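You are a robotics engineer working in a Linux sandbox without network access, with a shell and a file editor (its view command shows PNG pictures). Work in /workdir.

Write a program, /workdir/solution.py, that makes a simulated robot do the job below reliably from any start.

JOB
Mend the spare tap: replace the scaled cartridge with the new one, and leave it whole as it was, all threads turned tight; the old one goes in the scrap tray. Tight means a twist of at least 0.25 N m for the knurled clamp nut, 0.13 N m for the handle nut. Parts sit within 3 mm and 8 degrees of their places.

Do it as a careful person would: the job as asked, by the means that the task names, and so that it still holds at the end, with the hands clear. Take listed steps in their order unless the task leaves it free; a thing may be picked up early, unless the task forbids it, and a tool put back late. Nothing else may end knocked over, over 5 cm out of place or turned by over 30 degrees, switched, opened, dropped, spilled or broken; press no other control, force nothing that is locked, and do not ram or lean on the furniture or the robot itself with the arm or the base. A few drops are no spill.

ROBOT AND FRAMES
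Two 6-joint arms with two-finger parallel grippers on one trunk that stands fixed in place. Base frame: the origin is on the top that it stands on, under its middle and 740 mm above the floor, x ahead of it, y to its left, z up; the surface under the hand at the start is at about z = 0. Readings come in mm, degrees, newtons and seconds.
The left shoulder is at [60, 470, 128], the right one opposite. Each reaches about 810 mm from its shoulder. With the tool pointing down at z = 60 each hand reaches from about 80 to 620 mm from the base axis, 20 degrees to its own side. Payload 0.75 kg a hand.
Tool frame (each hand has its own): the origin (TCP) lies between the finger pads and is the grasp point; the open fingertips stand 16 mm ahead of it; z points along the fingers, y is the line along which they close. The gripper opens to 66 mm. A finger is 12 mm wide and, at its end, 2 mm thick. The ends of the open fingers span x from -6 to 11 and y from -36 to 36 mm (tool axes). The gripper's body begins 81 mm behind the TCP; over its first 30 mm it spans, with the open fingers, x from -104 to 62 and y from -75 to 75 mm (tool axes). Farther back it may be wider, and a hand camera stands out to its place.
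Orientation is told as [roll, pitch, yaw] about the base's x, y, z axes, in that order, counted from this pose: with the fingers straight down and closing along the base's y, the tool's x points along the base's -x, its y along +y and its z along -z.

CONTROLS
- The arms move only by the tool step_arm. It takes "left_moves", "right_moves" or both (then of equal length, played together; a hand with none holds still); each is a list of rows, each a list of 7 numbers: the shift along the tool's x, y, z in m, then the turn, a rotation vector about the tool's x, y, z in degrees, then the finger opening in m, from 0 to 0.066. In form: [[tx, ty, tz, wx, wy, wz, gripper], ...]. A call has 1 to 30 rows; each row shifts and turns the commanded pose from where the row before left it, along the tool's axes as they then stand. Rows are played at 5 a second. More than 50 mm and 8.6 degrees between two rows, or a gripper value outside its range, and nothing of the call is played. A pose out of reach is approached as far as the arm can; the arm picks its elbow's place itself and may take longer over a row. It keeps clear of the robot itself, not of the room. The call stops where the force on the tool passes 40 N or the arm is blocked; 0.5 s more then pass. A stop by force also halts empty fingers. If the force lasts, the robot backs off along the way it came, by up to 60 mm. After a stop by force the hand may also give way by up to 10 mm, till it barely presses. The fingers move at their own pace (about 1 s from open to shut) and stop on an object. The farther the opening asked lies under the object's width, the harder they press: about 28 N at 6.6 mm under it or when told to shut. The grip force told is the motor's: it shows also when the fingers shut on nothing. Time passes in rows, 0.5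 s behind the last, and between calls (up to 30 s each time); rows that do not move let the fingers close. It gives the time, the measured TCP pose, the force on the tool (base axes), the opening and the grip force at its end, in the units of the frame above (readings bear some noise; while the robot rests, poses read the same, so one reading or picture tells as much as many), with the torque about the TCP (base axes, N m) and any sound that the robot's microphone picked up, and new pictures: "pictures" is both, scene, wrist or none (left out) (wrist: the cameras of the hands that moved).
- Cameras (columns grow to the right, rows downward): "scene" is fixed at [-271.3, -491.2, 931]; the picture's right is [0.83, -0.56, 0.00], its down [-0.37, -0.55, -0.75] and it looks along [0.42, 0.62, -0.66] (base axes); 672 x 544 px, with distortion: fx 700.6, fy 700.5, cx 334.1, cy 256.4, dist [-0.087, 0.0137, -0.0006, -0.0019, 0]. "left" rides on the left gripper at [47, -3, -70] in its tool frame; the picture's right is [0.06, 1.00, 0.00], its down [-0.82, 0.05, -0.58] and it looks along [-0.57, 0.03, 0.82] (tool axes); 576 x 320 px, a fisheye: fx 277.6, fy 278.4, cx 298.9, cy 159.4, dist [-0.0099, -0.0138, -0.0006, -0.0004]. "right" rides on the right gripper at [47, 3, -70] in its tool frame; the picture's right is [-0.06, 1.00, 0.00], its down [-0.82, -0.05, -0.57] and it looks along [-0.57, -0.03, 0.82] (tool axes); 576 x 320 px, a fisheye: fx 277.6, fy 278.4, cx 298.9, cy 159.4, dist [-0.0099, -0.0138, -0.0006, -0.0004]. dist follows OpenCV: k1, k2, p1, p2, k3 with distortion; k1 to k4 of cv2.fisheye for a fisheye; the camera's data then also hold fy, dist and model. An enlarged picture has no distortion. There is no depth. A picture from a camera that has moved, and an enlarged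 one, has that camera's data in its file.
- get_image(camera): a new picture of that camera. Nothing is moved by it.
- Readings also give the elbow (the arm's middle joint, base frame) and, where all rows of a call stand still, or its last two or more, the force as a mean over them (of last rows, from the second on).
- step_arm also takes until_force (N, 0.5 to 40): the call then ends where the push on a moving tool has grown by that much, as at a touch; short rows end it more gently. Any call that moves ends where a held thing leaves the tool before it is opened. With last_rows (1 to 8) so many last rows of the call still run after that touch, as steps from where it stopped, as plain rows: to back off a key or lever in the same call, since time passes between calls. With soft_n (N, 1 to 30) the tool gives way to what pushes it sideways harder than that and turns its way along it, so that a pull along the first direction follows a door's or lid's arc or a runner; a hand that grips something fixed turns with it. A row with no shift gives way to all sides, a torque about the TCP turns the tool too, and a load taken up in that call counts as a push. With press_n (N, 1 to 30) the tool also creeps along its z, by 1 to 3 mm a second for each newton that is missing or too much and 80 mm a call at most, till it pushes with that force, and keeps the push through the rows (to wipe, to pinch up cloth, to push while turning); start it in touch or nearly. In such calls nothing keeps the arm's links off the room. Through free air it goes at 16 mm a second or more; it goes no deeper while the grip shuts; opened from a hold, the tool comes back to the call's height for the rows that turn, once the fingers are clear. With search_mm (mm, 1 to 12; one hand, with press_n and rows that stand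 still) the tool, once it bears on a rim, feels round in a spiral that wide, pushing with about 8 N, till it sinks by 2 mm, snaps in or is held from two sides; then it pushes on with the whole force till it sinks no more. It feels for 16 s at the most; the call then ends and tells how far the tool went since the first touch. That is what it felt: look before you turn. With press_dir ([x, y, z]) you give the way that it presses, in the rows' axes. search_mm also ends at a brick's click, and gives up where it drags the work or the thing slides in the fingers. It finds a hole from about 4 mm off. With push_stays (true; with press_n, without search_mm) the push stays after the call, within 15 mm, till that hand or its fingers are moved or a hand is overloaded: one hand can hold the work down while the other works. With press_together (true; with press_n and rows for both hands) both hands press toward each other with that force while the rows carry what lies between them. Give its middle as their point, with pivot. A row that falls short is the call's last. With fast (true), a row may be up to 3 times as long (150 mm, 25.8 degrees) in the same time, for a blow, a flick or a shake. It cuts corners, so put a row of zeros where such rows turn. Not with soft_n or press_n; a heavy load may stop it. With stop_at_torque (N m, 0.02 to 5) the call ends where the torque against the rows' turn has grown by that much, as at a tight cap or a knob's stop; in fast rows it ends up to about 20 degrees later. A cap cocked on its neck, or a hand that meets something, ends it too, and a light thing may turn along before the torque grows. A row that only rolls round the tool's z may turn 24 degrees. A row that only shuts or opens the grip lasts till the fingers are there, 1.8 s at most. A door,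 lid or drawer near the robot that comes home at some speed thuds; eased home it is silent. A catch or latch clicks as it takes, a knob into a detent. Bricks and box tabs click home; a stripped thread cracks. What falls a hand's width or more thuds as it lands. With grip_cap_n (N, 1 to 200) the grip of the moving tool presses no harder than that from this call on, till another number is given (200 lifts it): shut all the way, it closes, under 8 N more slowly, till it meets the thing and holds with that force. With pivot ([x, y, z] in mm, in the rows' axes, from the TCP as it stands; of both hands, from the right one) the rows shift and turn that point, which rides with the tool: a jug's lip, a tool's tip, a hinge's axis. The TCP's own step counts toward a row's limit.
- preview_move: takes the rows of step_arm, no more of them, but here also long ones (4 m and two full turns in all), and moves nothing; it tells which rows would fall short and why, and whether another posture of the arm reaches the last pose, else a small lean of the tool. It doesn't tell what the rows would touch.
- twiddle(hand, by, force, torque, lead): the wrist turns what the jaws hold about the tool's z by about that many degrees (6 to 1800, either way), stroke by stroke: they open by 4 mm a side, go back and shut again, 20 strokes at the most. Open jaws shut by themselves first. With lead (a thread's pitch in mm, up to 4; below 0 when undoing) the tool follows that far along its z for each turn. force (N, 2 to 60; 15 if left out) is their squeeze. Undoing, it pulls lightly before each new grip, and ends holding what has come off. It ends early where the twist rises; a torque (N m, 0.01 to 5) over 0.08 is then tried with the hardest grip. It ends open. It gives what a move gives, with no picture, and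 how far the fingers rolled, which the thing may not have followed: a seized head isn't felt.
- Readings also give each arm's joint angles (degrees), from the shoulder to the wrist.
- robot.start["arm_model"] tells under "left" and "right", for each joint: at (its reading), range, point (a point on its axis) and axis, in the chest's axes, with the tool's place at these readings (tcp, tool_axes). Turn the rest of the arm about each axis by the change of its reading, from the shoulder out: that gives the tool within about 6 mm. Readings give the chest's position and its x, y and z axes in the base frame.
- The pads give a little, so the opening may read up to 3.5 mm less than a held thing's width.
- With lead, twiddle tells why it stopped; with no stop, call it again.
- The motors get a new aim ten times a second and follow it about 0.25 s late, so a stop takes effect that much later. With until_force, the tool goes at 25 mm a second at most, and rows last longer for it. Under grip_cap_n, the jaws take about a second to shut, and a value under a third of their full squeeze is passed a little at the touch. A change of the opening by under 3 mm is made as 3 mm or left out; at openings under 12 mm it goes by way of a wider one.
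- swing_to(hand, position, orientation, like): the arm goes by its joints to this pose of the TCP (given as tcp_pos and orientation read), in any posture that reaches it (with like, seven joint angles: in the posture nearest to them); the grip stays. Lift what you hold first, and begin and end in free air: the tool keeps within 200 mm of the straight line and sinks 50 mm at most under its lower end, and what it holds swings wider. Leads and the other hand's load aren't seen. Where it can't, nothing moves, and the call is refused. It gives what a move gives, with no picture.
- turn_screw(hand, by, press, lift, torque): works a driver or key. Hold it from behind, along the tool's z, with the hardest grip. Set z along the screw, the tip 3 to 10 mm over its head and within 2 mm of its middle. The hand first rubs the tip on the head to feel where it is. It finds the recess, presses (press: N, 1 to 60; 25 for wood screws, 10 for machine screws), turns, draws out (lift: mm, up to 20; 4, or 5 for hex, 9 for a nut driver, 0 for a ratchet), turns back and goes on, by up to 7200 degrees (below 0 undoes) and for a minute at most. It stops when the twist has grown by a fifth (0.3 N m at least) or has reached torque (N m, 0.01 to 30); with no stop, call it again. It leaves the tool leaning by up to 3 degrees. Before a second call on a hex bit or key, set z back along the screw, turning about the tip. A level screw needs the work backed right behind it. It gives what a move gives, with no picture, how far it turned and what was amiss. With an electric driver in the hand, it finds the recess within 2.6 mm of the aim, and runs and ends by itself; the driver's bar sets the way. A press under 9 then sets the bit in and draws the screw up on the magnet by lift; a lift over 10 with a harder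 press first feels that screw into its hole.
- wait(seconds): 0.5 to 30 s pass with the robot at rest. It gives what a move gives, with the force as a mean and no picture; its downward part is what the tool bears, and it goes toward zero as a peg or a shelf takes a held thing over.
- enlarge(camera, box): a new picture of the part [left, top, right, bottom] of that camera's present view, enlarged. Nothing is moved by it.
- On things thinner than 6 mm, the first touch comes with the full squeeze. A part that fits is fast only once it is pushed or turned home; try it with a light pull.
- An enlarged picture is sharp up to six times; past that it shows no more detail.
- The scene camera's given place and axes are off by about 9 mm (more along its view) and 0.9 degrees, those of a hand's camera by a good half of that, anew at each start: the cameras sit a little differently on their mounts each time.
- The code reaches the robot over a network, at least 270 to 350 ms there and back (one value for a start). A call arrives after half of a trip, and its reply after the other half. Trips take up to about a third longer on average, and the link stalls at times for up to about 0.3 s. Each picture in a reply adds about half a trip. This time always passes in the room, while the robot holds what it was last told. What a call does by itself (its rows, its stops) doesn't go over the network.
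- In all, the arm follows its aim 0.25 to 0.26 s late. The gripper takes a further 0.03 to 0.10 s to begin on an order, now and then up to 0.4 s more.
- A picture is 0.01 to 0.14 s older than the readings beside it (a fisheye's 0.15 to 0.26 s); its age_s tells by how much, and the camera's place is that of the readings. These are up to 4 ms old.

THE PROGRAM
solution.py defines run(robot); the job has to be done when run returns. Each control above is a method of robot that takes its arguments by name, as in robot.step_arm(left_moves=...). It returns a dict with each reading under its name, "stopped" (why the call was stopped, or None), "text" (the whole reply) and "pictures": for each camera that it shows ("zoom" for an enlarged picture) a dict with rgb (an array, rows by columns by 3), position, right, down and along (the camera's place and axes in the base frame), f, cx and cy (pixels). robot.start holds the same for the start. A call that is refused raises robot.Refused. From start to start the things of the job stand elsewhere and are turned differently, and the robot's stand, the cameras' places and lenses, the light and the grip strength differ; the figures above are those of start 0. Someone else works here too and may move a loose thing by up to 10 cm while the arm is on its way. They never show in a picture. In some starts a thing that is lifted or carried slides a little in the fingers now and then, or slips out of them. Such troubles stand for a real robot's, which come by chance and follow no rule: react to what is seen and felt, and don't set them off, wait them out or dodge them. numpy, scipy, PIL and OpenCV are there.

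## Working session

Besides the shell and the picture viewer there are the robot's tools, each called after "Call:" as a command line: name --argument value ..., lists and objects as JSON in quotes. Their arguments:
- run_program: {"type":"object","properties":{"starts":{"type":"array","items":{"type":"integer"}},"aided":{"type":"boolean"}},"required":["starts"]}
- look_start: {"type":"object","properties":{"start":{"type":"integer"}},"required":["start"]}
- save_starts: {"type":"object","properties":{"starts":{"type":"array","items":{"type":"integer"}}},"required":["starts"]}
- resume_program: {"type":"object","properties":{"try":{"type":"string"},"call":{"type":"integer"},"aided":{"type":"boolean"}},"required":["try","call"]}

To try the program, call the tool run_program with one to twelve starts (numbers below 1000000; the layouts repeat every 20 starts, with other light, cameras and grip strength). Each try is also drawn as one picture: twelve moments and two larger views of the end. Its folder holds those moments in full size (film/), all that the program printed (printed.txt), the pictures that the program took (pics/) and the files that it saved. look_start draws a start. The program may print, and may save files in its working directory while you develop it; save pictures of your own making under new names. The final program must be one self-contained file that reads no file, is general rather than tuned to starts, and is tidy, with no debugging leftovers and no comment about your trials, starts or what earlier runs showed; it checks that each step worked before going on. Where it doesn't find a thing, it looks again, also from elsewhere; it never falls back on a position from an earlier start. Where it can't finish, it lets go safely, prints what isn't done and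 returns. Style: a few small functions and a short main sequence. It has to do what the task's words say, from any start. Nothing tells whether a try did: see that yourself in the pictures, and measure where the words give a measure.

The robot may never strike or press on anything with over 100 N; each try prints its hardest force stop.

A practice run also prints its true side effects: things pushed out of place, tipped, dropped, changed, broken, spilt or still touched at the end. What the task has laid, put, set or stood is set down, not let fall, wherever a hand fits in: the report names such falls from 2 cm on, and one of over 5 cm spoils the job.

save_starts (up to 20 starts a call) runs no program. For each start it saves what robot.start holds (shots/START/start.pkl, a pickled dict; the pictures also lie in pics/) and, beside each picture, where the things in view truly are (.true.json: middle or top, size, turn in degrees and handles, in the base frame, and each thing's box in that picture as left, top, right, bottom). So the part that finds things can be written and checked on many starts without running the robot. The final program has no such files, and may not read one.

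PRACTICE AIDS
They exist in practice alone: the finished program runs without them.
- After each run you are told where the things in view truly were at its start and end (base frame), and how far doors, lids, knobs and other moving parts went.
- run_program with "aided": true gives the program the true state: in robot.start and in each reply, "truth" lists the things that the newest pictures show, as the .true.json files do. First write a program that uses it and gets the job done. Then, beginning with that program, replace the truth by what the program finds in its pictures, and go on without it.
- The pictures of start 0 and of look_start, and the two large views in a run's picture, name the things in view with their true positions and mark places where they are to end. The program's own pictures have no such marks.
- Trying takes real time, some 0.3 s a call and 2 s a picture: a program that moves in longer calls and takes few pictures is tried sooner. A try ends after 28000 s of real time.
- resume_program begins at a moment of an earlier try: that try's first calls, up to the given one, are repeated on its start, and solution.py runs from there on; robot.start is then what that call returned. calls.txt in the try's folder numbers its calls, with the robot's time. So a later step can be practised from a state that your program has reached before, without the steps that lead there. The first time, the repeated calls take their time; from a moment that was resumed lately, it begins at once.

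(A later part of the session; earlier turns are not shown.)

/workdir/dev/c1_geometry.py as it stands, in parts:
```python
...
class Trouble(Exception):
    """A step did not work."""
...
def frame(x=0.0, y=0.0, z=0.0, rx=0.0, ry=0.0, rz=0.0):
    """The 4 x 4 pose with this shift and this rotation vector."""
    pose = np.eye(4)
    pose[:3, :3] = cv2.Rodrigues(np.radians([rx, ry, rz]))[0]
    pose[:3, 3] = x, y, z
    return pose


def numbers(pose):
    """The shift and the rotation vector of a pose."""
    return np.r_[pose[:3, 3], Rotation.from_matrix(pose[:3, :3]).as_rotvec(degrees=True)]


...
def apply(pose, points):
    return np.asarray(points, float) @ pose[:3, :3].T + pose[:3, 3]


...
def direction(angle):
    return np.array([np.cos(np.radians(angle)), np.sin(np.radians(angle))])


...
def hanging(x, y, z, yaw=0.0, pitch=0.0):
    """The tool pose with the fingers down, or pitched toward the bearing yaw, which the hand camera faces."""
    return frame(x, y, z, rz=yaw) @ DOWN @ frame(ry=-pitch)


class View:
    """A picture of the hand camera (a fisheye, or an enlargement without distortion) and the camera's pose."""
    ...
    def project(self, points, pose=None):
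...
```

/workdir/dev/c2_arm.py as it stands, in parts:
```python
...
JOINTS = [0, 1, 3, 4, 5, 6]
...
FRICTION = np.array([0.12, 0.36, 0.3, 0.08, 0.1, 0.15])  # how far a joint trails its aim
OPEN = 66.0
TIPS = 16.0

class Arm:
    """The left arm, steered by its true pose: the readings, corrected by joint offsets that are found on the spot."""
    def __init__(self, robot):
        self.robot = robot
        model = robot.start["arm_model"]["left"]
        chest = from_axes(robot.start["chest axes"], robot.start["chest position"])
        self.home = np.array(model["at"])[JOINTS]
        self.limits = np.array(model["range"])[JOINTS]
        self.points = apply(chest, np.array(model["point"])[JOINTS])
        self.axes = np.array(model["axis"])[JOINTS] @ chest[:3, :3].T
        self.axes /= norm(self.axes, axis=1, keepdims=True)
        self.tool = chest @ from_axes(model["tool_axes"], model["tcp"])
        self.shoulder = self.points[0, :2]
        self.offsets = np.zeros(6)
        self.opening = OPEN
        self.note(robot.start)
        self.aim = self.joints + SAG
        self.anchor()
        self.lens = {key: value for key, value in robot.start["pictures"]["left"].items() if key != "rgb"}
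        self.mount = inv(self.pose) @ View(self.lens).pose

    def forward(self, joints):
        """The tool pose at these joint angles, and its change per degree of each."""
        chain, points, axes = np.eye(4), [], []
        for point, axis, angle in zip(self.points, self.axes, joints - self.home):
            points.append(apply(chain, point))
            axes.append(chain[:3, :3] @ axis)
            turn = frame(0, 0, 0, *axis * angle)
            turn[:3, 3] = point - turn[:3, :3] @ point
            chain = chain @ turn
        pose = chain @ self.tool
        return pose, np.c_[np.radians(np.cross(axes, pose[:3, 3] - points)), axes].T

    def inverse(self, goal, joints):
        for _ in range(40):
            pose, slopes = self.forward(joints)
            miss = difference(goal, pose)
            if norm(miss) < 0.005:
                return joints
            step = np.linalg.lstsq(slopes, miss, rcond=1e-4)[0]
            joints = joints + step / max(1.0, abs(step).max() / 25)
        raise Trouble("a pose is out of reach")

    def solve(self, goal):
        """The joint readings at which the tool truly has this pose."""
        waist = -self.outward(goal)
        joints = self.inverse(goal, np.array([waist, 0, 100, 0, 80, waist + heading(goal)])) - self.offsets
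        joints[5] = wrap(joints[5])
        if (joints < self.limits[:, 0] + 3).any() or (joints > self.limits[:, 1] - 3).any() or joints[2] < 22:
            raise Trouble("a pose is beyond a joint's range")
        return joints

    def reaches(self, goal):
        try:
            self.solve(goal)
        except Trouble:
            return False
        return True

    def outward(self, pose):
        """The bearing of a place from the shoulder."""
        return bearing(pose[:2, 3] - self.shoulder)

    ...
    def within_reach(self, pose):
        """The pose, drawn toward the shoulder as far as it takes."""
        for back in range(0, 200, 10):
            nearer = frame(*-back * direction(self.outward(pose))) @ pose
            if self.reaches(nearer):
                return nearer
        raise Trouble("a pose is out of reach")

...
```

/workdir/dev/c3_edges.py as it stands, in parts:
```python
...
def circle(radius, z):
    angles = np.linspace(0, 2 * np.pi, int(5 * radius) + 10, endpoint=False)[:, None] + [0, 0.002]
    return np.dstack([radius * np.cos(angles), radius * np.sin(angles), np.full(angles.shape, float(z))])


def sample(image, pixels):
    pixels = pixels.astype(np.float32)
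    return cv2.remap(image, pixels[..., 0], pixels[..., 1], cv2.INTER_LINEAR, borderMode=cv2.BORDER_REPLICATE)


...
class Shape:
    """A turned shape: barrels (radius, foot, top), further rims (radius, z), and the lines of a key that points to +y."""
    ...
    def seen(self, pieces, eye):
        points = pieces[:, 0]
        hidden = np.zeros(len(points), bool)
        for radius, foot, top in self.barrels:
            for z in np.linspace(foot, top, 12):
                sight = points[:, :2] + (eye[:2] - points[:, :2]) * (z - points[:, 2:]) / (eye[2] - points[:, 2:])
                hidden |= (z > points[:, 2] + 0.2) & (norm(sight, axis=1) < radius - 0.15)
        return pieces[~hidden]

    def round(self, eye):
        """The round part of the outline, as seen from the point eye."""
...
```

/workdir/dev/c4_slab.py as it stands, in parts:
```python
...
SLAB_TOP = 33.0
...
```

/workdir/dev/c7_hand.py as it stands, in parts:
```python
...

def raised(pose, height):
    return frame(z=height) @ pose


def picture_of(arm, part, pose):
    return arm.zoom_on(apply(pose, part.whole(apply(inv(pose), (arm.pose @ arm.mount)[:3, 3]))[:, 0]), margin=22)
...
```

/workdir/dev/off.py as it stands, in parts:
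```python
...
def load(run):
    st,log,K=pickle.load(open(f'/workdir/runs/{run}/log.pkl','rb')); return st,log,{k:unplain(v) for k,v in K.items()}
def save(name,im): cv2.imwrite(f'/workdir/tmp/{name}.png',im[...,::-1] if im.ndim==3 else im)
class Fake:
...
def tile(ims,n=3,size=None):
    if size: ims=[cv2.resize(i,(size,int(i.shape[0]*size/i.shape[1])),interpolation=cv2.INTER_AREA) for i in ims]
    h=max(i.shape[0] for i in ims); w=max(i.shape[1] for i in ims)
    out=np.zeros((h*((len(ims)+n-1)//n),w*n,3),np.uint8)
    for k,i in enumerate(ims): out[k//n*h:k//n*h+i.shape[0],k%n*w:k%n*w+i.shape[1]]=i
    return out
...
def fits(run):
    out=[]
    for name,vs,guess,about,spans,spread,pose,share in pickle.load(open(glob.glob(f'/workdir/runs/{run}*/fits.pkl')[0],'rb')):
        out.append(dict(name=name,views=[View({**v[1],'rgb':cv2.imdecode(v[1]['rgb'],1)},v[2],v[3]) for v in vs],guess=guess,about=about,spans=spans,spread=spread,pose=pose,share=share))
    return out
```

```bash
cd /workdir; sed -n 88,96p runs/032_start2/out.txt | cut -c1-170; sed -n 55,59p runs/032_start1/out.txt | cut -c1-170; cat > tmp/ev2.py <<'EOF'
import pickle,sys,numpy as np
d,a,b=sys.argv[1],int(sys.argv[2]),int(sys.argv[3])
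start,log,keep=pickle.load(open(f'runs/{d}/log.pkl','rb'))
for i in range(a,b+1):
    name,k,r=log[i-1]
    if 'left_tcp_pos' in r:
        m=np.array(k.get('left_moves',[[0]*7]))
        print(i,name[:4],len(m),'dz %.1f'%(m[:,2].sum()*1000),r['left_tcp_pos'],'F',r['left_contact_force'],'w',r['left_grip_width'],[(t['name'][:6],t['centre'],t.get('tilt')) for t in r.get('truth') or [] if len(sys.argv)>4 and sys.argv[4] in t['name']])
EOF
python3 tmp/ev2.py 032_start2 277 291 scaled; python3 tmp/ev2.py 032_start1 150 159 ring
```

```text
 loosen -> True n 266 t 503
take_off -> None n 267 t 506
tray_middle -> [327.02 -39.06] n 270 t 511
   fit 7 old cartridge off [ 0.84  0.4   0.6   0.36 -2.26 -0.16] share 0.71
 inspect old cartridge -> True n 274 t 517
 sink -> 4.37 n 289 t 536
   fit 8 old cartridge off [-0.03 -0.    0.08 -0.05  0.33 -0.06] share 0.67
 inspect old cartridge -> False n 290 t 536
 set_down RAISES Trouble('the old cartridge could not be set down') n 290
STATE remove dome cover call 145
 sight -> [261.54 139.42  -1.59   0.19   0.06  -2.68] n 149 t 300
 close_on -> None n 151 t 304
 loosen -> False n 158 t 313
 take_off RAISES Trouble('the stop ring does not come off') n 158
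277 step 2 dz -0.6 [323.2, -35.3, 63.1] F [3.1, -8.9, 0.1] w 19.5 [('scaled', [322.0, -41.0, 51.0], 2)]
278 step 2 dz -2.1 [322.6, -33.8, 61.3] F [5.1, -8.8, -0.7] w 19.5 [('scaled', [321.0, -39.0, 49.0], 2)]
279 step 2 dz -5.1 [321.3, -32.8, 62.3] F [-0.3, 0.8, -4.5] w 19.5 [('scaled', [320.0, -38.0, 50.0], 2)]
280 step 2 dz -2.0 [321.9, -33.8, 63.0] F [2.6, -4.1, -3.3] w 19.5 [('scaled', [321.0, -39.0, 51.0], 2)]
281 step 2 dz 0.6 [322.4, -35.0, 65.4] F [5.9, -11.1, -1.0] w 19.5 [('scaled', [321.0, -40.0, 53.0], 1)]
282 step 2 dz 8.3 [322.5, -34.9, 64.8] F [1.5, -2.7, -1.1] w 19.5 [('scaled', [321.0, -40.0, 52.0], 1)]
283 step 2 dz 1.9 [322.6, -35.2, 64.8] F [2.8, -7.0, 1.4] w 19.5 [('scaled', [321.0, -41.0, 52.0], 1)]
284 step 2 dz 1.9 [323.0, -35.7, 64.8] F [1.5, -5.7, 1.8] w 19.5 [('scaled', [322.0, -41.0, 52.0], 1)]
285 step 2 dz 1.9 [322.6, -35.3, 62.9] F [2.5, -5.4, 1.4] w 19.5 [('scaled', [321.0, -41.0, 51.0], 1)]
286 step 2 dz 1.9 [322.8, -35.7, 62.8] F [1.7, -3.8, 2.7] w 19.5 [('scaled', [322.0, -41.0, 50.0], 1)]
287 step 2 dz 1.9 [323.1, -36.4, 62.6] F [1.4, -2.2, 1.9] w 19.5 [('scaled', [322.0, -42.0, 50.0], 1)]
288 step 2 dz 1.9 [323.5, -36.4, 61.6] F [1.0, -2.3, 2.3] w 19.5 [('scaled', [322.0, -42.0, 49.0], 0)]
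289 step 2 dz 1.9 [323.5, -36.8, 61.0] F [1.1, -1.4, 2.2] w 19.5 [('scaled', [322.0, -42.0, 49.0], 0)]
150 step 5 dz 46.7 [279.6, 156.6, 145.4] F [-0.2, -1.0, 2.5] w 66.0 [('stop r', [270.0, 153.0, 132.0], 0)]
151 step 2 dz 0.0 [279.6, 156.8, 144.2] F [-0.3, 1.6, 2.7] w 31.9 [('stop r', [269.0, 153.0, 132.0], 0)]
152 step 2 dz -7.0 [279.5, 156.6, 145.4] F [1.5, -3.3, -1.0] w 31.9 [('stop r', [269.0, 153.0, 133.0], 0)]
153 step 2 dz -1.3 [279.7, 156.1, 145.4] F [3.1, -2.9, -1.8] w 31.9 [('stop r', [270.0, 152.0, 133.0], 0)]
154 step 2 dz -1.3 [279.4, 156.4, 145.6] F [1.4, -1.8, -3.6] w 31.9 [('stop r', [269.0, 152.0, 133.0], 0)]
155 step 2 dz -1.3 [279.5, 156.8, 145.7] F [1.9, -1.9, -4.8] w 31.9 [('stop r', [269.0, 153.0, 134.0], 0)]
156 step 2 dz -1.3 [279.5, 156.9, 146.1] F [1.4, -1.9, -4.3] w 31.9 [('stop r', [269.0, 153.0, 134.0], 0)]
157 step 2 dz -1.3 [279.7, 156.9, 147.1] F [1.8, -2.9, -5.3] w 31.9 [('stop r', [270.0, 153.0, 135.0], 0)]
158 step 2 dz 15.6 [279.7, 156.9, 144.4] F [2.0, -1.4, 8.2] w 31.9 [('stop r', [270.0, 153.0, 132.0], 0)]
```

```bash
cd /workdir
python3 - <<'EOF'
import pickle,numpy as np
np.set_printoptions(precision=1,suppress=True,linewidth=150)
start,log,keep=pickle.load(open('/workdir/runs/032_start2/log.pkl','rb'))
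print(np.array(start['arm_model']['left']['range']).tolist())
for i in range(276,290,2):
    name,k,r=log[i-1]
    if 'left_moves' in k: print(i,np.array(k['left_moves'])[:,:6].sum(0)*[1e3,1e3,1e3,1,1,1],r['left_joint angles'],r['left_contact_force'],r['left_moment'])
EOF
for s in 030_start14 032_start14 032_start6; do echo $s; grep -B1 "inspect" runs/$s/out.txt | grep " fit " | sed 's/.*fit [0-9]* //; s/\[/ /; s/\]/ /' | awk '{n=NF; z=$(n-5); p=$(n-3); if (z>2.2||z<-2.2||p>4||p<-4) print}' | cut -c1-100; done; echo others; for s in 1 2 3 4 5 7 9 10 12 13; do grep -B1 "inspect" runs/032_start$s/out.txt | grep " fit " | sed 's/.*fit [0-9]* //; s/\[/ /; s/\]/ /' | awk -v s=$s '{n=NF; z=$(n-5); p=$(n-3); if (z>3||z<-3) print s, $0}' | cut -c1-100; done
```

```text
[[-175.0, 175.0], [-104.0, 70.0], [0.0, 0.0], [2.0, 178.0], [-175.0, 175.0], [-105.0, 126.0], [-175.0, 175.0]]
276 [-3.7  2.3 -7.7 -0.1 -0.8 -0.5] [62.7, 35.9, 0.0, 69.8, 0.0, 58.4, 1.5] [-2.9, 6.9, -3.2] [-0.2, -0.09, 0.0]
278 [ 1.1 -1.8 -2.1 -0.1  0.2  0. ] [62.4, 35.9, 0.0, 70.3, 0.3, 57.6, 1.1] [5.1, -8.8, -0.7] [0.07, 0.0, -0.03]
280 [-2.2 -0.1 -2.   0.  -0.6  0.3] [62.6, 35.8, 0.0, 70.0, -0.1, 58.2, 1.6] [2.6, -4.1, -3.3] [0.09, 0.08, -0.01]
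282 [ 2.6  0.1  8.3 -0.   0.5 -0. ] [62.6, 35.5, 0.0, 70.3, -0.1, 57.5, 1.6] [1.5, -2.7, -1.1] [0.11, -0.02, 0.01]
284 [ 0.6  0.   1.9 -0.  -0.  -0. ] [62.6, 35.5, 0.0, 70.4, -0.1, 57.0, 1.6] [1.5, -5.7, 1.8] [0.23, 0.09, -0.06]
286 [ 0.6  0.   1.9 -0.  -0.  -0. ] [62.6, 35.5, 0.0, 70.8, -0.1, 56.5, 1.6] [1.7, -3.8, 2.7] [0.19, 0.04, -0.03]
288 [ 0.6  0.   1.9 -0.  -0.  -0. ] [62.6, 35.5, 0.0, 71.1, -0.1, 55.8, 1.6] [1.0, -2.3, 2.3] [0.23, 0.08, 0.01]
030_start14
clamp nut off   0.44  0.41  3.15 -0.    4.15 -0.    share 0.95
new cartridge off   1.37  0.28  2.57  0.16 -2.36  0.13  share 0.60
032_start14
stop ring off  -0.37  0.34  3.54 -0.02  0.66 -0.    share 0.74
032_start6
others
10 dome cover off   1.17  0.42  7.33  0.07  2.17 -0.    share 0.93
10 new cartridge off   0.23  0.45  4.95 -0.12 -0.25 -8.71  share 0.72
10 dome cover off  -0.13  0.49  4.26 -0.47  1.52  0.    share 0.90
10 dome cover off   0.23 -0.01  5.19  0.51  2.2  -0.    share 0.91
```

```bash
cd /workdir
cat > tmp/sp.py <<'EOF'
exec(open('dev/off.py').read())
import json
st=pickle.load(open('shots/0/start.pkl','rb'))
for t in json.load(open(glob.glob('shots/0/pics/*scene.true.json')[0])):
    if any(k in t['name'] for k in('tap body','leaflet','bowl','tray','handle','cartridge')) and t.get('centre',[0,0])[1]>-300: print({k:v for k,v in t.items() if k!='box'})
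F=fits('032_start3')
name,V,guess,about,spans,spread,pose,share=F[0]
T=F[1][6]
def draw(v,boxes):
    im=cv2.resize(v.rgb,None,fx=2,fy=2,interpolation=cv2.INTER_CUBIC)
    for lo,hi in boxes:
        c=np.array([[x,y,z] for x in(lo[0],hi[0]) for y in(lo[1],hi[1]) for z in(lo[2],hi[2])],float)
        for i in range(8):
            for b in(1,2,4):
                if not i&b:
                    p=v.project(apply(T,np.linspace(c[i],c[i|b],20)))*2
                    cv2.polylines(im,[p.round().astype(np.int32)],False,(0,255,0),1)
    return im[:420,200:952]
B=[((-13,28,33),(13,165,135)),((-28,-28,33),(28,28,117))]
save('a',tile([draw(V[i],B) for i in(0,4,5,7)],2))
EOF
rm -f tmp/a.png; python3 tmp/sp.py
```

```text
Traceback (most recent call last):
  File "/workdir/tmp/sp.py", line 5, in <module>
    if any(k in t['name'] for k in('tap body','leaflet','bowl','tray','handle','cartridge')) and t.get('centre',[0,0])[1]>-300: print({k:v for k,v in t.items() if k!='box'})
       ~~~^^^^^^^^^^^^^^^^^^^^^^^^^^^^^^^^^^^^^^^^^^^^^^^^^^^^^^^^^^^^^^^^^^^^^^^^^^^^^^^^^^
  File "/workdir/tmp/sp.py", line 5, in <genexpr>
    if any(k in t['name'] for k in('tap body','leaflet','bowl','tray','handle','cartridge')) and t.get('centre',[0,0])[1]>-300: print({k:v for k,v in t.items() if k!='box'})
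                ~^^^^^^^^
TypeError: string indices must be integers, not 'str'
```

View /workdir/tmp/a.png

```text
The path /workdir/tmp/a.png does not exist. Please provide a valid path.
```

```bash
cd /workdir; python3 - <<'EOF'
s=open('tmp/sp.py').read()
s=s.replace("""for t in json.load(open(glob.glob('shots/0/pics/*scene.true.json')[0])):""","""for t in load('032_start3')[0]['truth']:""")
open('tmp/sp.py','w').write(s)
EOF
rm -f tmp/a.png; python3 tmp/sp.py 2>&1 | cut -c1-220
```

```text
{'name': 'new cartridge', 'centre': [224.0, -13.0, 41.0], 'size': [30.0, 34.0, 81.0], 'yaw': -42.0, 'tilt': 0, 'foot_top_z': [0.0, 81.0]}
{'name': 'tap handle', 'centre': [270.0, 187.0, 154.0], 'size': [33.0, 101.0, 22.0], 'yaw': -180.0, 'tilt': 0, 'foot_top_z': [143.0, 165.0]}
{'name': 'handle nut', 'centre': [270.0, 153.0, 174.0], 'size': [22.0, 22.0, 18.0], 'yaw': -180.0, 'tilt': 0, 'foot_top_z': [165.0, 183.0]}
{'name': 'spare tap body', 'centre': [270.0, 193.0, 58.0], 'size': [140.0, 241.0, 116.0], 'yaw': 180.0, 'tilt': 0, 'foot_top_z': [0.0, 116.0]}
{'name': 'leaflet', 'centre': [549.0, 255.0, 133.0], 'size': [420.0, 193.0, 265.0], 'yaw': -86.0, 'tilt': 0, 'foot_top_z': [0.0, 265.0]}
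Traceback (most recent call last):
  File "/workdir/tmp/sp.py", line 8, in <module>
    T=F[1][6]
      ~~~~^^^
KeyError: 6
```

```bash
cd /workdir; sed -n '40,60p' dev/off.py | cut -c1-220; python3 - <<'EOF'
s=open('tmp/sp.py').read()
s=s.replace("name,V,guess,about,spans,spread,pose,share=F[0]\nT=F[1][6]","V=F[0]['views']; T=F[1]['pose']").replace("135))","116))")
open('tmp/sp.py','w').write(s)
EOF
rm -f tmp/a.png; python3 tmp/sp.py 2>&1 | tail -3 | cut -c1-200; ls tmp/a.png
```

```text
    return out,S
def draw(v,pieces,col=(0,255,0),im=None):
    im=v.rgb.copy() if im is None else im
    for p in v.project(pieces[:,0]):
        if abs(p).max()<5000: im[max(0,int(round(p[1]))):int(round(p[1]))+1,max(0,int(round(p[0]))):int(round(p[0]))+1]=col; cv2.circle(im,tuple(int(round(c)) for c in p),1,col,-1)
    return im
def overlay(v,shape,pose,col=(0,255,0)):
    im=v.rgb.copy()
    for p in v.project(apply(pose,shape.whole(apply(inv(pose),v.pose[:3,3])))[:,0]):
        if abs(p).max()<5000: cv2.circle(im,tuple(int(round(c)) for c in p),1,col,-1)
    return im
def fits(run):
    out=[]
    for name,vs,guess,about,spans,spread,pose,share in pickle.load(open(glob.glob(f'/workdir/runs/{run}*/fits.pkl')[0],'rb')):
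        out.append(dict(name=name,views=[View({**v[1],'rgb':cv2.imdecode(v[1]['rgb'],1)},v[2],v[3]) for v in vs],guess=guess,about=about,spans=spans,spread=spread,pose=pose,share=share))
    return out
{'name': 'handle nut', 'centre': [270.0, 153.0, 174.0], 'size': [22.0, 22.0, 18.0], 'yaw': -180.0, 'tilt': 0, 'foot_top_z': [165.0, 183.0]}
{'name': 'spare tap body', 'centre': [270.0, 193.0, 58.0], 'size': [140.0, 241.0, 116.0], 'yaw': 180.0, 'tilt': 0, 'foot_top_z': [0.0, 116.0]}
{'name': 'leaflet', 'centre': [549.0, 255.0, 133.0], 'size': [420.0, 193.0, 265.0], 'yaw': -86.0, 'tilt': 0, 'foot_top_z': [0.0, 265.0]}
tmp/a.png
```

View /workdir/tmp/a.png

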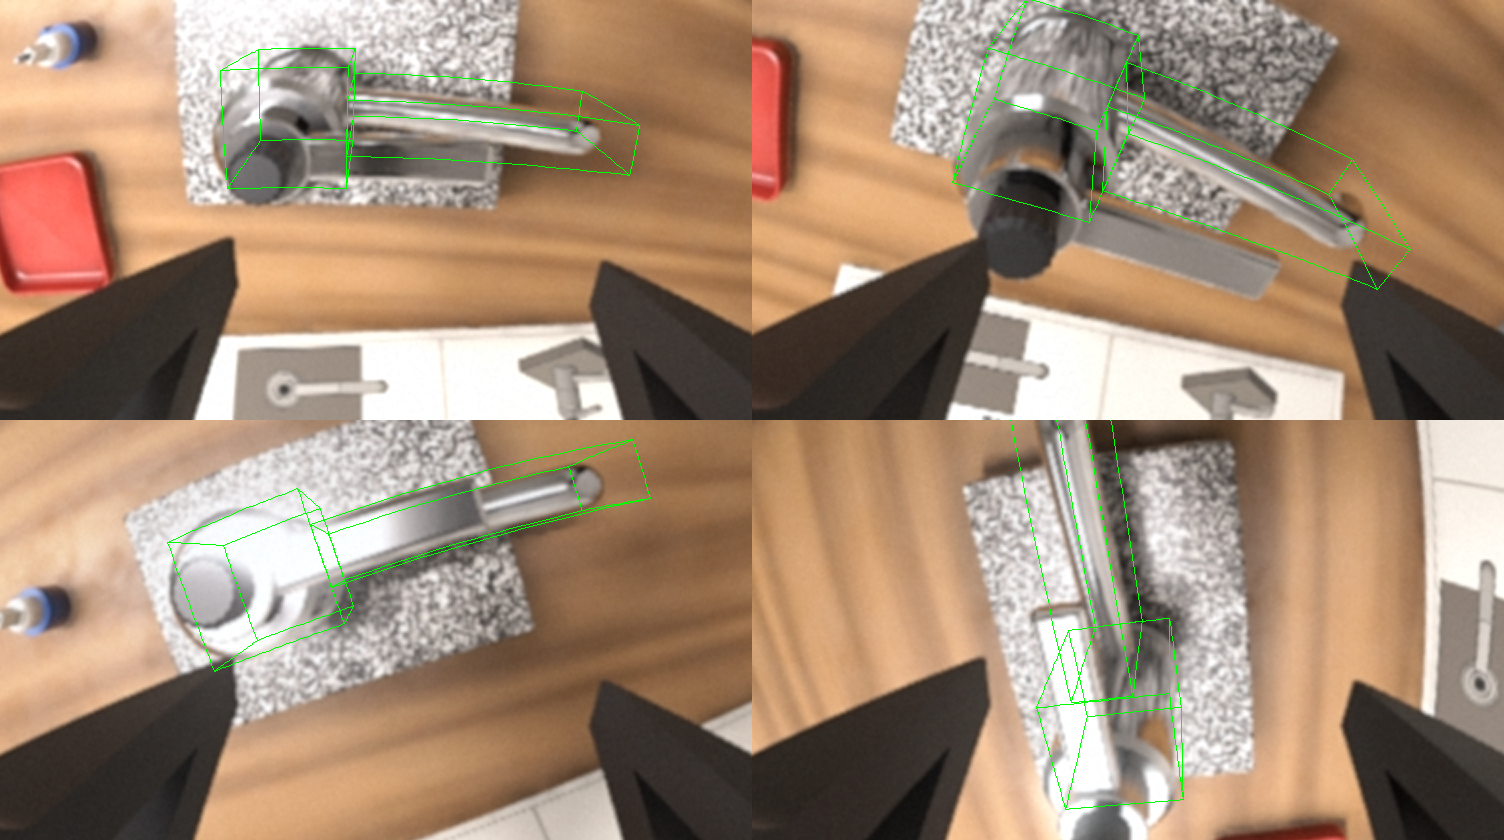

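```bash
cd /workdir; mkdir -p dev/v032; cp dev/c[0-9]_*.py dev/v032/; python3 - <<'EOF'
def edit(p,*pairs):
    s=open(p).read()
    for a,b in pairs:
        assert s.count(a)==1,(p,a,s.count(a))
        s=s.replace(a,b)
    open(p,'w').write(s)
edit('dev/c2_arm.py',
("OPEN = 66.0\n","ELBOW_Y = 503.0                                          # farther out, the elbow would meet the side wall\nOPEN = 66.0\n"),
('''        self.limits = np.array(model["range"])[JOINTS]
''','''        self.limits = np.array(model["range"])[JOINTS] + [3, -3]
        self.limits[2:5] = np.clip(self.limits[2:5], [[22], [-100], [12]], [[180], [100], [180]])
'''),
('"""The tool pose at these joint angles, and its change per degree of each."""','"""The tool pose at these joint angles, its change per degree of each, and the elbow\'s place."""'),
("axes].T\n\n    def inverse","axes].T, points[2]\n\n    def inverse"),
("pose, slopes = self.forward(joints)","pose, slopes, _ = self.forward(joints)"),
('''        if (joints < self.limits[:, 0] + 3).any() or (joints > self.limits[:, 1] - 3).any() or joints[2] < 22:
            raise Trouble("a pose is beyond a joint's range")''','''        if (joints != joints.clip(*self.limits.T)).any() or self.forward(joints)[2][1] > ELBOW_Y:
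            raise Trouble("a pose is out of reach")'''),
('''drawn toward the shoulder as far as it takes."""
        for back in range(0, 200, 10):
            nearer = frame(*-back * direction(self.outward(pose))) @ pose
            if self.reaches(nearer):
                return nearer''','''shifted toward the shoulder or away from it as far as it takes."""
        for shift in sorted(range(-200, 130, 10), key=abs):
            shifted = frame(*shift * direction(self.outward(pose))) @ pose
            if self.reaches(shifted):
                return shifted'''))
edit('dev/c3_edges.py',
('''        points = pieces[:, 0]
        hidden = np.zeros(len(points), bool)
        for radius, foot, top in self.barrels:
            for z in np.linspace(foot, top, 12):
                sight = points[:, :2] + (eye[:2] - points[:, :2]) * (z - points[:, 2:]) / (eye[2] - points[:, 2:])
                hidden |= (z > points[:, 2] + 0.2) & (norm(sight, axis=1) < radius - 0.15)
        return pieces[~hidden]
''','''        """The pieces that no barrel hides from the point eye."""
        points, rays = pieces[:, 0].T, (eye - pieces[:, 0]).T + 1e-9
        nearest = -(points[:2] * rays[:2]).sum(axis=0) / (rays[:2] ** 2).sum(axis=0)
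        hidden = np.zeros(len(pieces), bool)
        for radius, foot, top in self.barrels:
            enters, leaves = np.sort(([[foot + 0.2], [top - 0.2]] - points[2]) / rays[2], axis=0).clip(0, 1)
            hidden |= (enters < leaves) & (norm(points[:2] + nearest.clip(enters, leaves) * rays[:2], axis=0) < radius - 0.15)
        return pieces[~hidden]
'''))
EOF
cat > dev/c5_parts.py <<'EOF'


# ---------------------------------------------------------------- the parts of the tap

class Part(Shape):
    """A part, with its origin under its foot.

    seat and mouth: how high the foot is on the tap when home, and when it first meets its guide.
    tips and yaw: how far above the foot, and from which side, the fingertips take it to fit it.
    spot: where it waits (x, y and its yaw, in the tap's frame).
    thread: its pitch, its length and the twist that makes it tight.
    tilts: the turns about x and y with which it can rest on the table, upright first.
    lever: the corners of a box round what sticks out from it.
    pose is where it was last known to be, and held its pose in the tool's frame while it is in the fingers.
    """

    def __init__(self, name, shape, seat, mouth, tips, spot, yaw=90, thread=None, tilts=((0, 0), (0, 90), (0, 180)), lever=None):
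        super().__init__(*shape)
        self.name, self.seat, self.mouth, self.tips, self.spot, self.thread = name, seat, mouth, tips, spot, thread
        self.width = 2 * max(radius for radius, foot, top in self.barrels if foot < tips < top)
        self.grasp = hanging(0, 0, tips + TIPS, yaw)
        self.boxes = [((-self.radius, -self.radius, 0), (self.radius, self.radius, self.height))] + ([lever] if lever else [])
        self.points = np.concatenate([self.round(np.array([0, 0, 900])), circle(self.radius, 0), *map(polyline, self.key)])[:, 0]
        self.middle = frame(*(self.points.min(axis=0) + self.points.max(axis=0)) / 2)
        turned = [frame(rx=rx) @ frame(ry=ry) @ inv(self.middle) for rx, ry in tilts]
        self.rests = [raised(pose, -apply(pose, self.points)[:, 2].min()) for pose in turned]
        self.pose = self.held = None
        self.lost = False

    def leaning(self, yaw, pitch):
        """A grasp with the fingers leaning from the part's axis toward the bearing yaw."""
        return hanging(0, 0, self.tips + 3, yaw, pitch) @ frame(x=-3 * abs(np.sin(np.radians(pitch))), z=3 - TIPS)


def bar(half_width, near, far, z):
    return [(-half_width, near, z), (-half_width, far, z), (half_width, far, z), (half_width, near, z)]


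def square(half_width, near, far, z):
    return bar(half_width, near, far, z) + [(-half_width, near, z)]


LUG = [bar(3.4, 15, 19, 31.1)] + [[(x, 19, 21), (x, 19, 31.1)] for x in (-3.4, 3.4)]
STEM = [square(4.2, -4.2, 4.2, 68.7)] + [[(x, y, 49.4), (x, y, 68.7)] for x in (-4.2, 4.2) for y in (-4.2, 4.2)]
CARTRIDGE = [(14.8, 1.2, 31.1), (10.4, 31.1, 47.4), (2.5, 68.7, 80.8)], [(9, 49.4), (1.4, 82)], LUG + STEM
HANDLE_NUT = Part("handle nut", ([(10.8, 0, 10.9), (10.55, 10.9, 15.9)], [(8.6, 18), (2.5, 0)]), 165.3, 174, 6.5, (12, 290, -90),
                  thread=(1.0, 3.2, 0.13))
HANDLE = Part("handle", ([(17, 0, 21)], [(16, 22), (2.7, 22)], [bar(7.7, 19, 82, 19)]), 143.3, 160.7, 7, (42, 252, -145),
              tilts=((-8, 0), (-6, 90), (-6, -90), (-1, 180)), lever=((-7.7, 17, 9), (7.7, 84, 21)))
DOME = Part("dome cover", ([(27.25, 0, 47.7)], [(23.75, 51.2), (11.8, 51.2), (25, 0)]), 92, 128, 26, (48, 330, -90))
RING = Part("stop ring", ([(16.9, 0, 10.3)], [(11.1, 10.3), (11.1, 0)]), 127.4, 141, 3.5, (-18, 246, -90), tilts=((0, 0), (0, 90)))
CLAMP_NUT = Part("clamp nut", ([(23.7, 0, 20.3)], [(22.7, 21.3), (11, 21.3), (20.3, 0)]), 106.2, 124, 9, (-18, 330, -90),
                 thread=(1.5, 5.1, 0.25))
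OLD, NEW = (Part(name, CARTRIDGE, 92, 117, 35.5, (-130, 0, 0), yaw=-90, tilts=((0, 0), (0, 90)))
            for name in ("old cartridge", "new cartridge"))
COVERS = (HANDLE_NUT, HANDLE, DOME, RING, CLAMP_NUT)
PARTS = (*COVERS, OLD, NEW)
WHOLE_TAP = Shape([(27.25, 92, 139.7), (17, 143.3, 164.3), (10.8, 165.3, 181.2)], [(23.75, 143.2), (16, 165.3), (8.6, 183.3)],
                  [bar(7.7, 19, 82, 162.3)])
TAP_ON_SLAB = Shape(WHOLE_TAP.barrels, WHOLE_TAP.rims, WHOLE_TAP.key + [square(70, -80, 120, SLAB_TOP)])
EOF
python3 - <<'EOF'
p='/workdir/dev/c7_hand.py'; s=open(p).read()
s=s.replace('''def raised(pose, height):
    return frame(z=height) @ pose


''','')
open(p,'w').write(s)
p='/workdir/dev/c1_geometry.py'; s=open(p).read()
s=s.replace('''def numbers(pose):''','''def raised(pose, height):
    return frame(z=height) @ pose


def numbers(pose):''')
open(p,'w').write(s)
EOF
cat > tmp/cov.py <<'EOF'
exec(open('dev/off.py').read())
st,log,K=load('032_start3'); a=Arm(Fake(st)); F=fits('032_start3'); v0=F[0]['views'][0]
fing=cv2.dilate((cv2.GaussianBlur(np.max([v.rgb.max(2) for v in F[0]['views']],0),(0,0),1)<110).astype(np.uint8),np.ones((5,5)))
L=eval(sys.argv[1])
X,Y=np.meshgrid(np.arange(-260,200,2.),np.arange(-420,420,2.)); ims=[]
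for tx,ty in((270,153),(320,203)):
    T=frame(tx,ty); Z=np.where((abs(X)<70)&(Y>-80)&(Y<120),43,10.); P=np.dstack([X,Y,Z]); n=np.zeros(X.shape)
    for l in L:
        g=T@hanging(*l); h=a.within_reach(g); print(l,(h-g)[:2,3],a.solve(h).round())
        v=View(a.lens,inv(T)@h@a.mount); p=v.project(P); e=v.pose[:3,3]
        ok=(p[...,0]>40)&(p[...,0]<536)&(p[...,1]>10)&(p[...,1]<310)&(sample(fing,p)==0)&(norm(P-e,axis=2)<500)
        for t in np.linspace(0.02,0.7,60):
            Q=P+(e-P)*t; ok&=~((norm(Q[...,:2],axis=2)<28)&(Q[...,2]<175))&~((abs(Q[...,0])<11)&(Q[...,1]>0)&(Q[...,1]<160)&(Q[...,2]>60)&(Q[...,2]<105))
        n+=ok
    im=np.array([[0,0,0],[200,60,60],[220,200,60],[60,200,60]],np.uint8)[np.minimum(n,3).astype(int)].copy()
    cv2.rectangle(im,(95,170),(165,270),(0,0,255)); cv2.circle(im,((260-tx)//2,(420-ty)//2),27,(0,0,255)); ims.append(im[::-1].copy())
save('a',tile(ims,2))
EOF
rm -f tmp/a.png; python3 tmp/cov.py "((-50,-20,330,-90,12),(-50,-20,330,-90,32),(-80,40,280,-90,0),(-110,-60,300,-50,15),(50,0,280,-90,0),(70,150,280,-90,0),(-20,290,280,0,0),(0,290,280,120,-10),(-70,100,280,90,0),(-90,0,280,0,-10))"
```

```text
(-50, -20, 330, -90, 12) [0. 0.] [ 62.  -1.  73.   6.  98. -27.]
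(-50, -20, 330, -90, 32) [0. 0.] [ 55. -13.  91.  18.  76. -35.]
(-80, 40, 280, -90, 0) [0. 0.] [ 65.  -9.  91.  -0.  99. -25.]
(-110, -60, 300, -50, 15) [0. 0.] [79. -2. 79. -7. 89. 28.]
(50, 0, 280, -90, 0) [0. 0.] [ 51.  12.  65.  -0. 103. -39.]
(70, 150, 280, -90, 0) [0. 0.] [ 31.  -6.  87.  -0.  99. -59.]
(-20, 290, 280, 0, 0) [0. 0.] [  8. -31. 108.   0. 102.   8.]
(0, 290, 280, 120, -10) [0. 0.] [ -1. -31. 109.   9.  97. 120.]
(-70, 100, 280, 90, 0) [0. 0.] [ 57. -18.  99.   0.  99. 147.]
(-90, 0, 280, 0, -10) [0. 0.] [ 64.  -1.  81.   9. 104.  66.]
(-50, -20, 330, -90, 12) [0. 0.] [ 49.  -4.  76.   8.  99. -39.]
(-50, -20, 330, -90, 32) [0. 0.] [ 41. -14.  91.  24.  81. -48.]
(-80, 40, 280, -90, 0) [0. 0.] [ 52. -12.  94.  -0.  99. -38.]
(-110, -60, 300, -50, 15) [0. 0.] [68. -8. 87. -5. 87. 17.]
(50, 0, 280, -90, 0) [0. 0.] [ 41.  11.  65.  -0. 103. -49.]
(70, 150, 280, -90, 0) [0. 0.] [ 20.  -1.  81.  -0. 100. -71.]
(-20, 290, 280, 0, 0) [0. 0.] [ -5. -21. 102.  -0. 100.  -6.]
(0, 290, 280, 120, -10) [0. 0.] [-12. -20. 101.  10.  96. 109.]
(-70, 100, 280, 90, 0) [0. 0.] [ 41. -19. 100.   0.  99. 131.]
(-90, 0, 280, 0, -10) [0. 0.] [ 53.  -4.  85.   8. 105.  54.]
```

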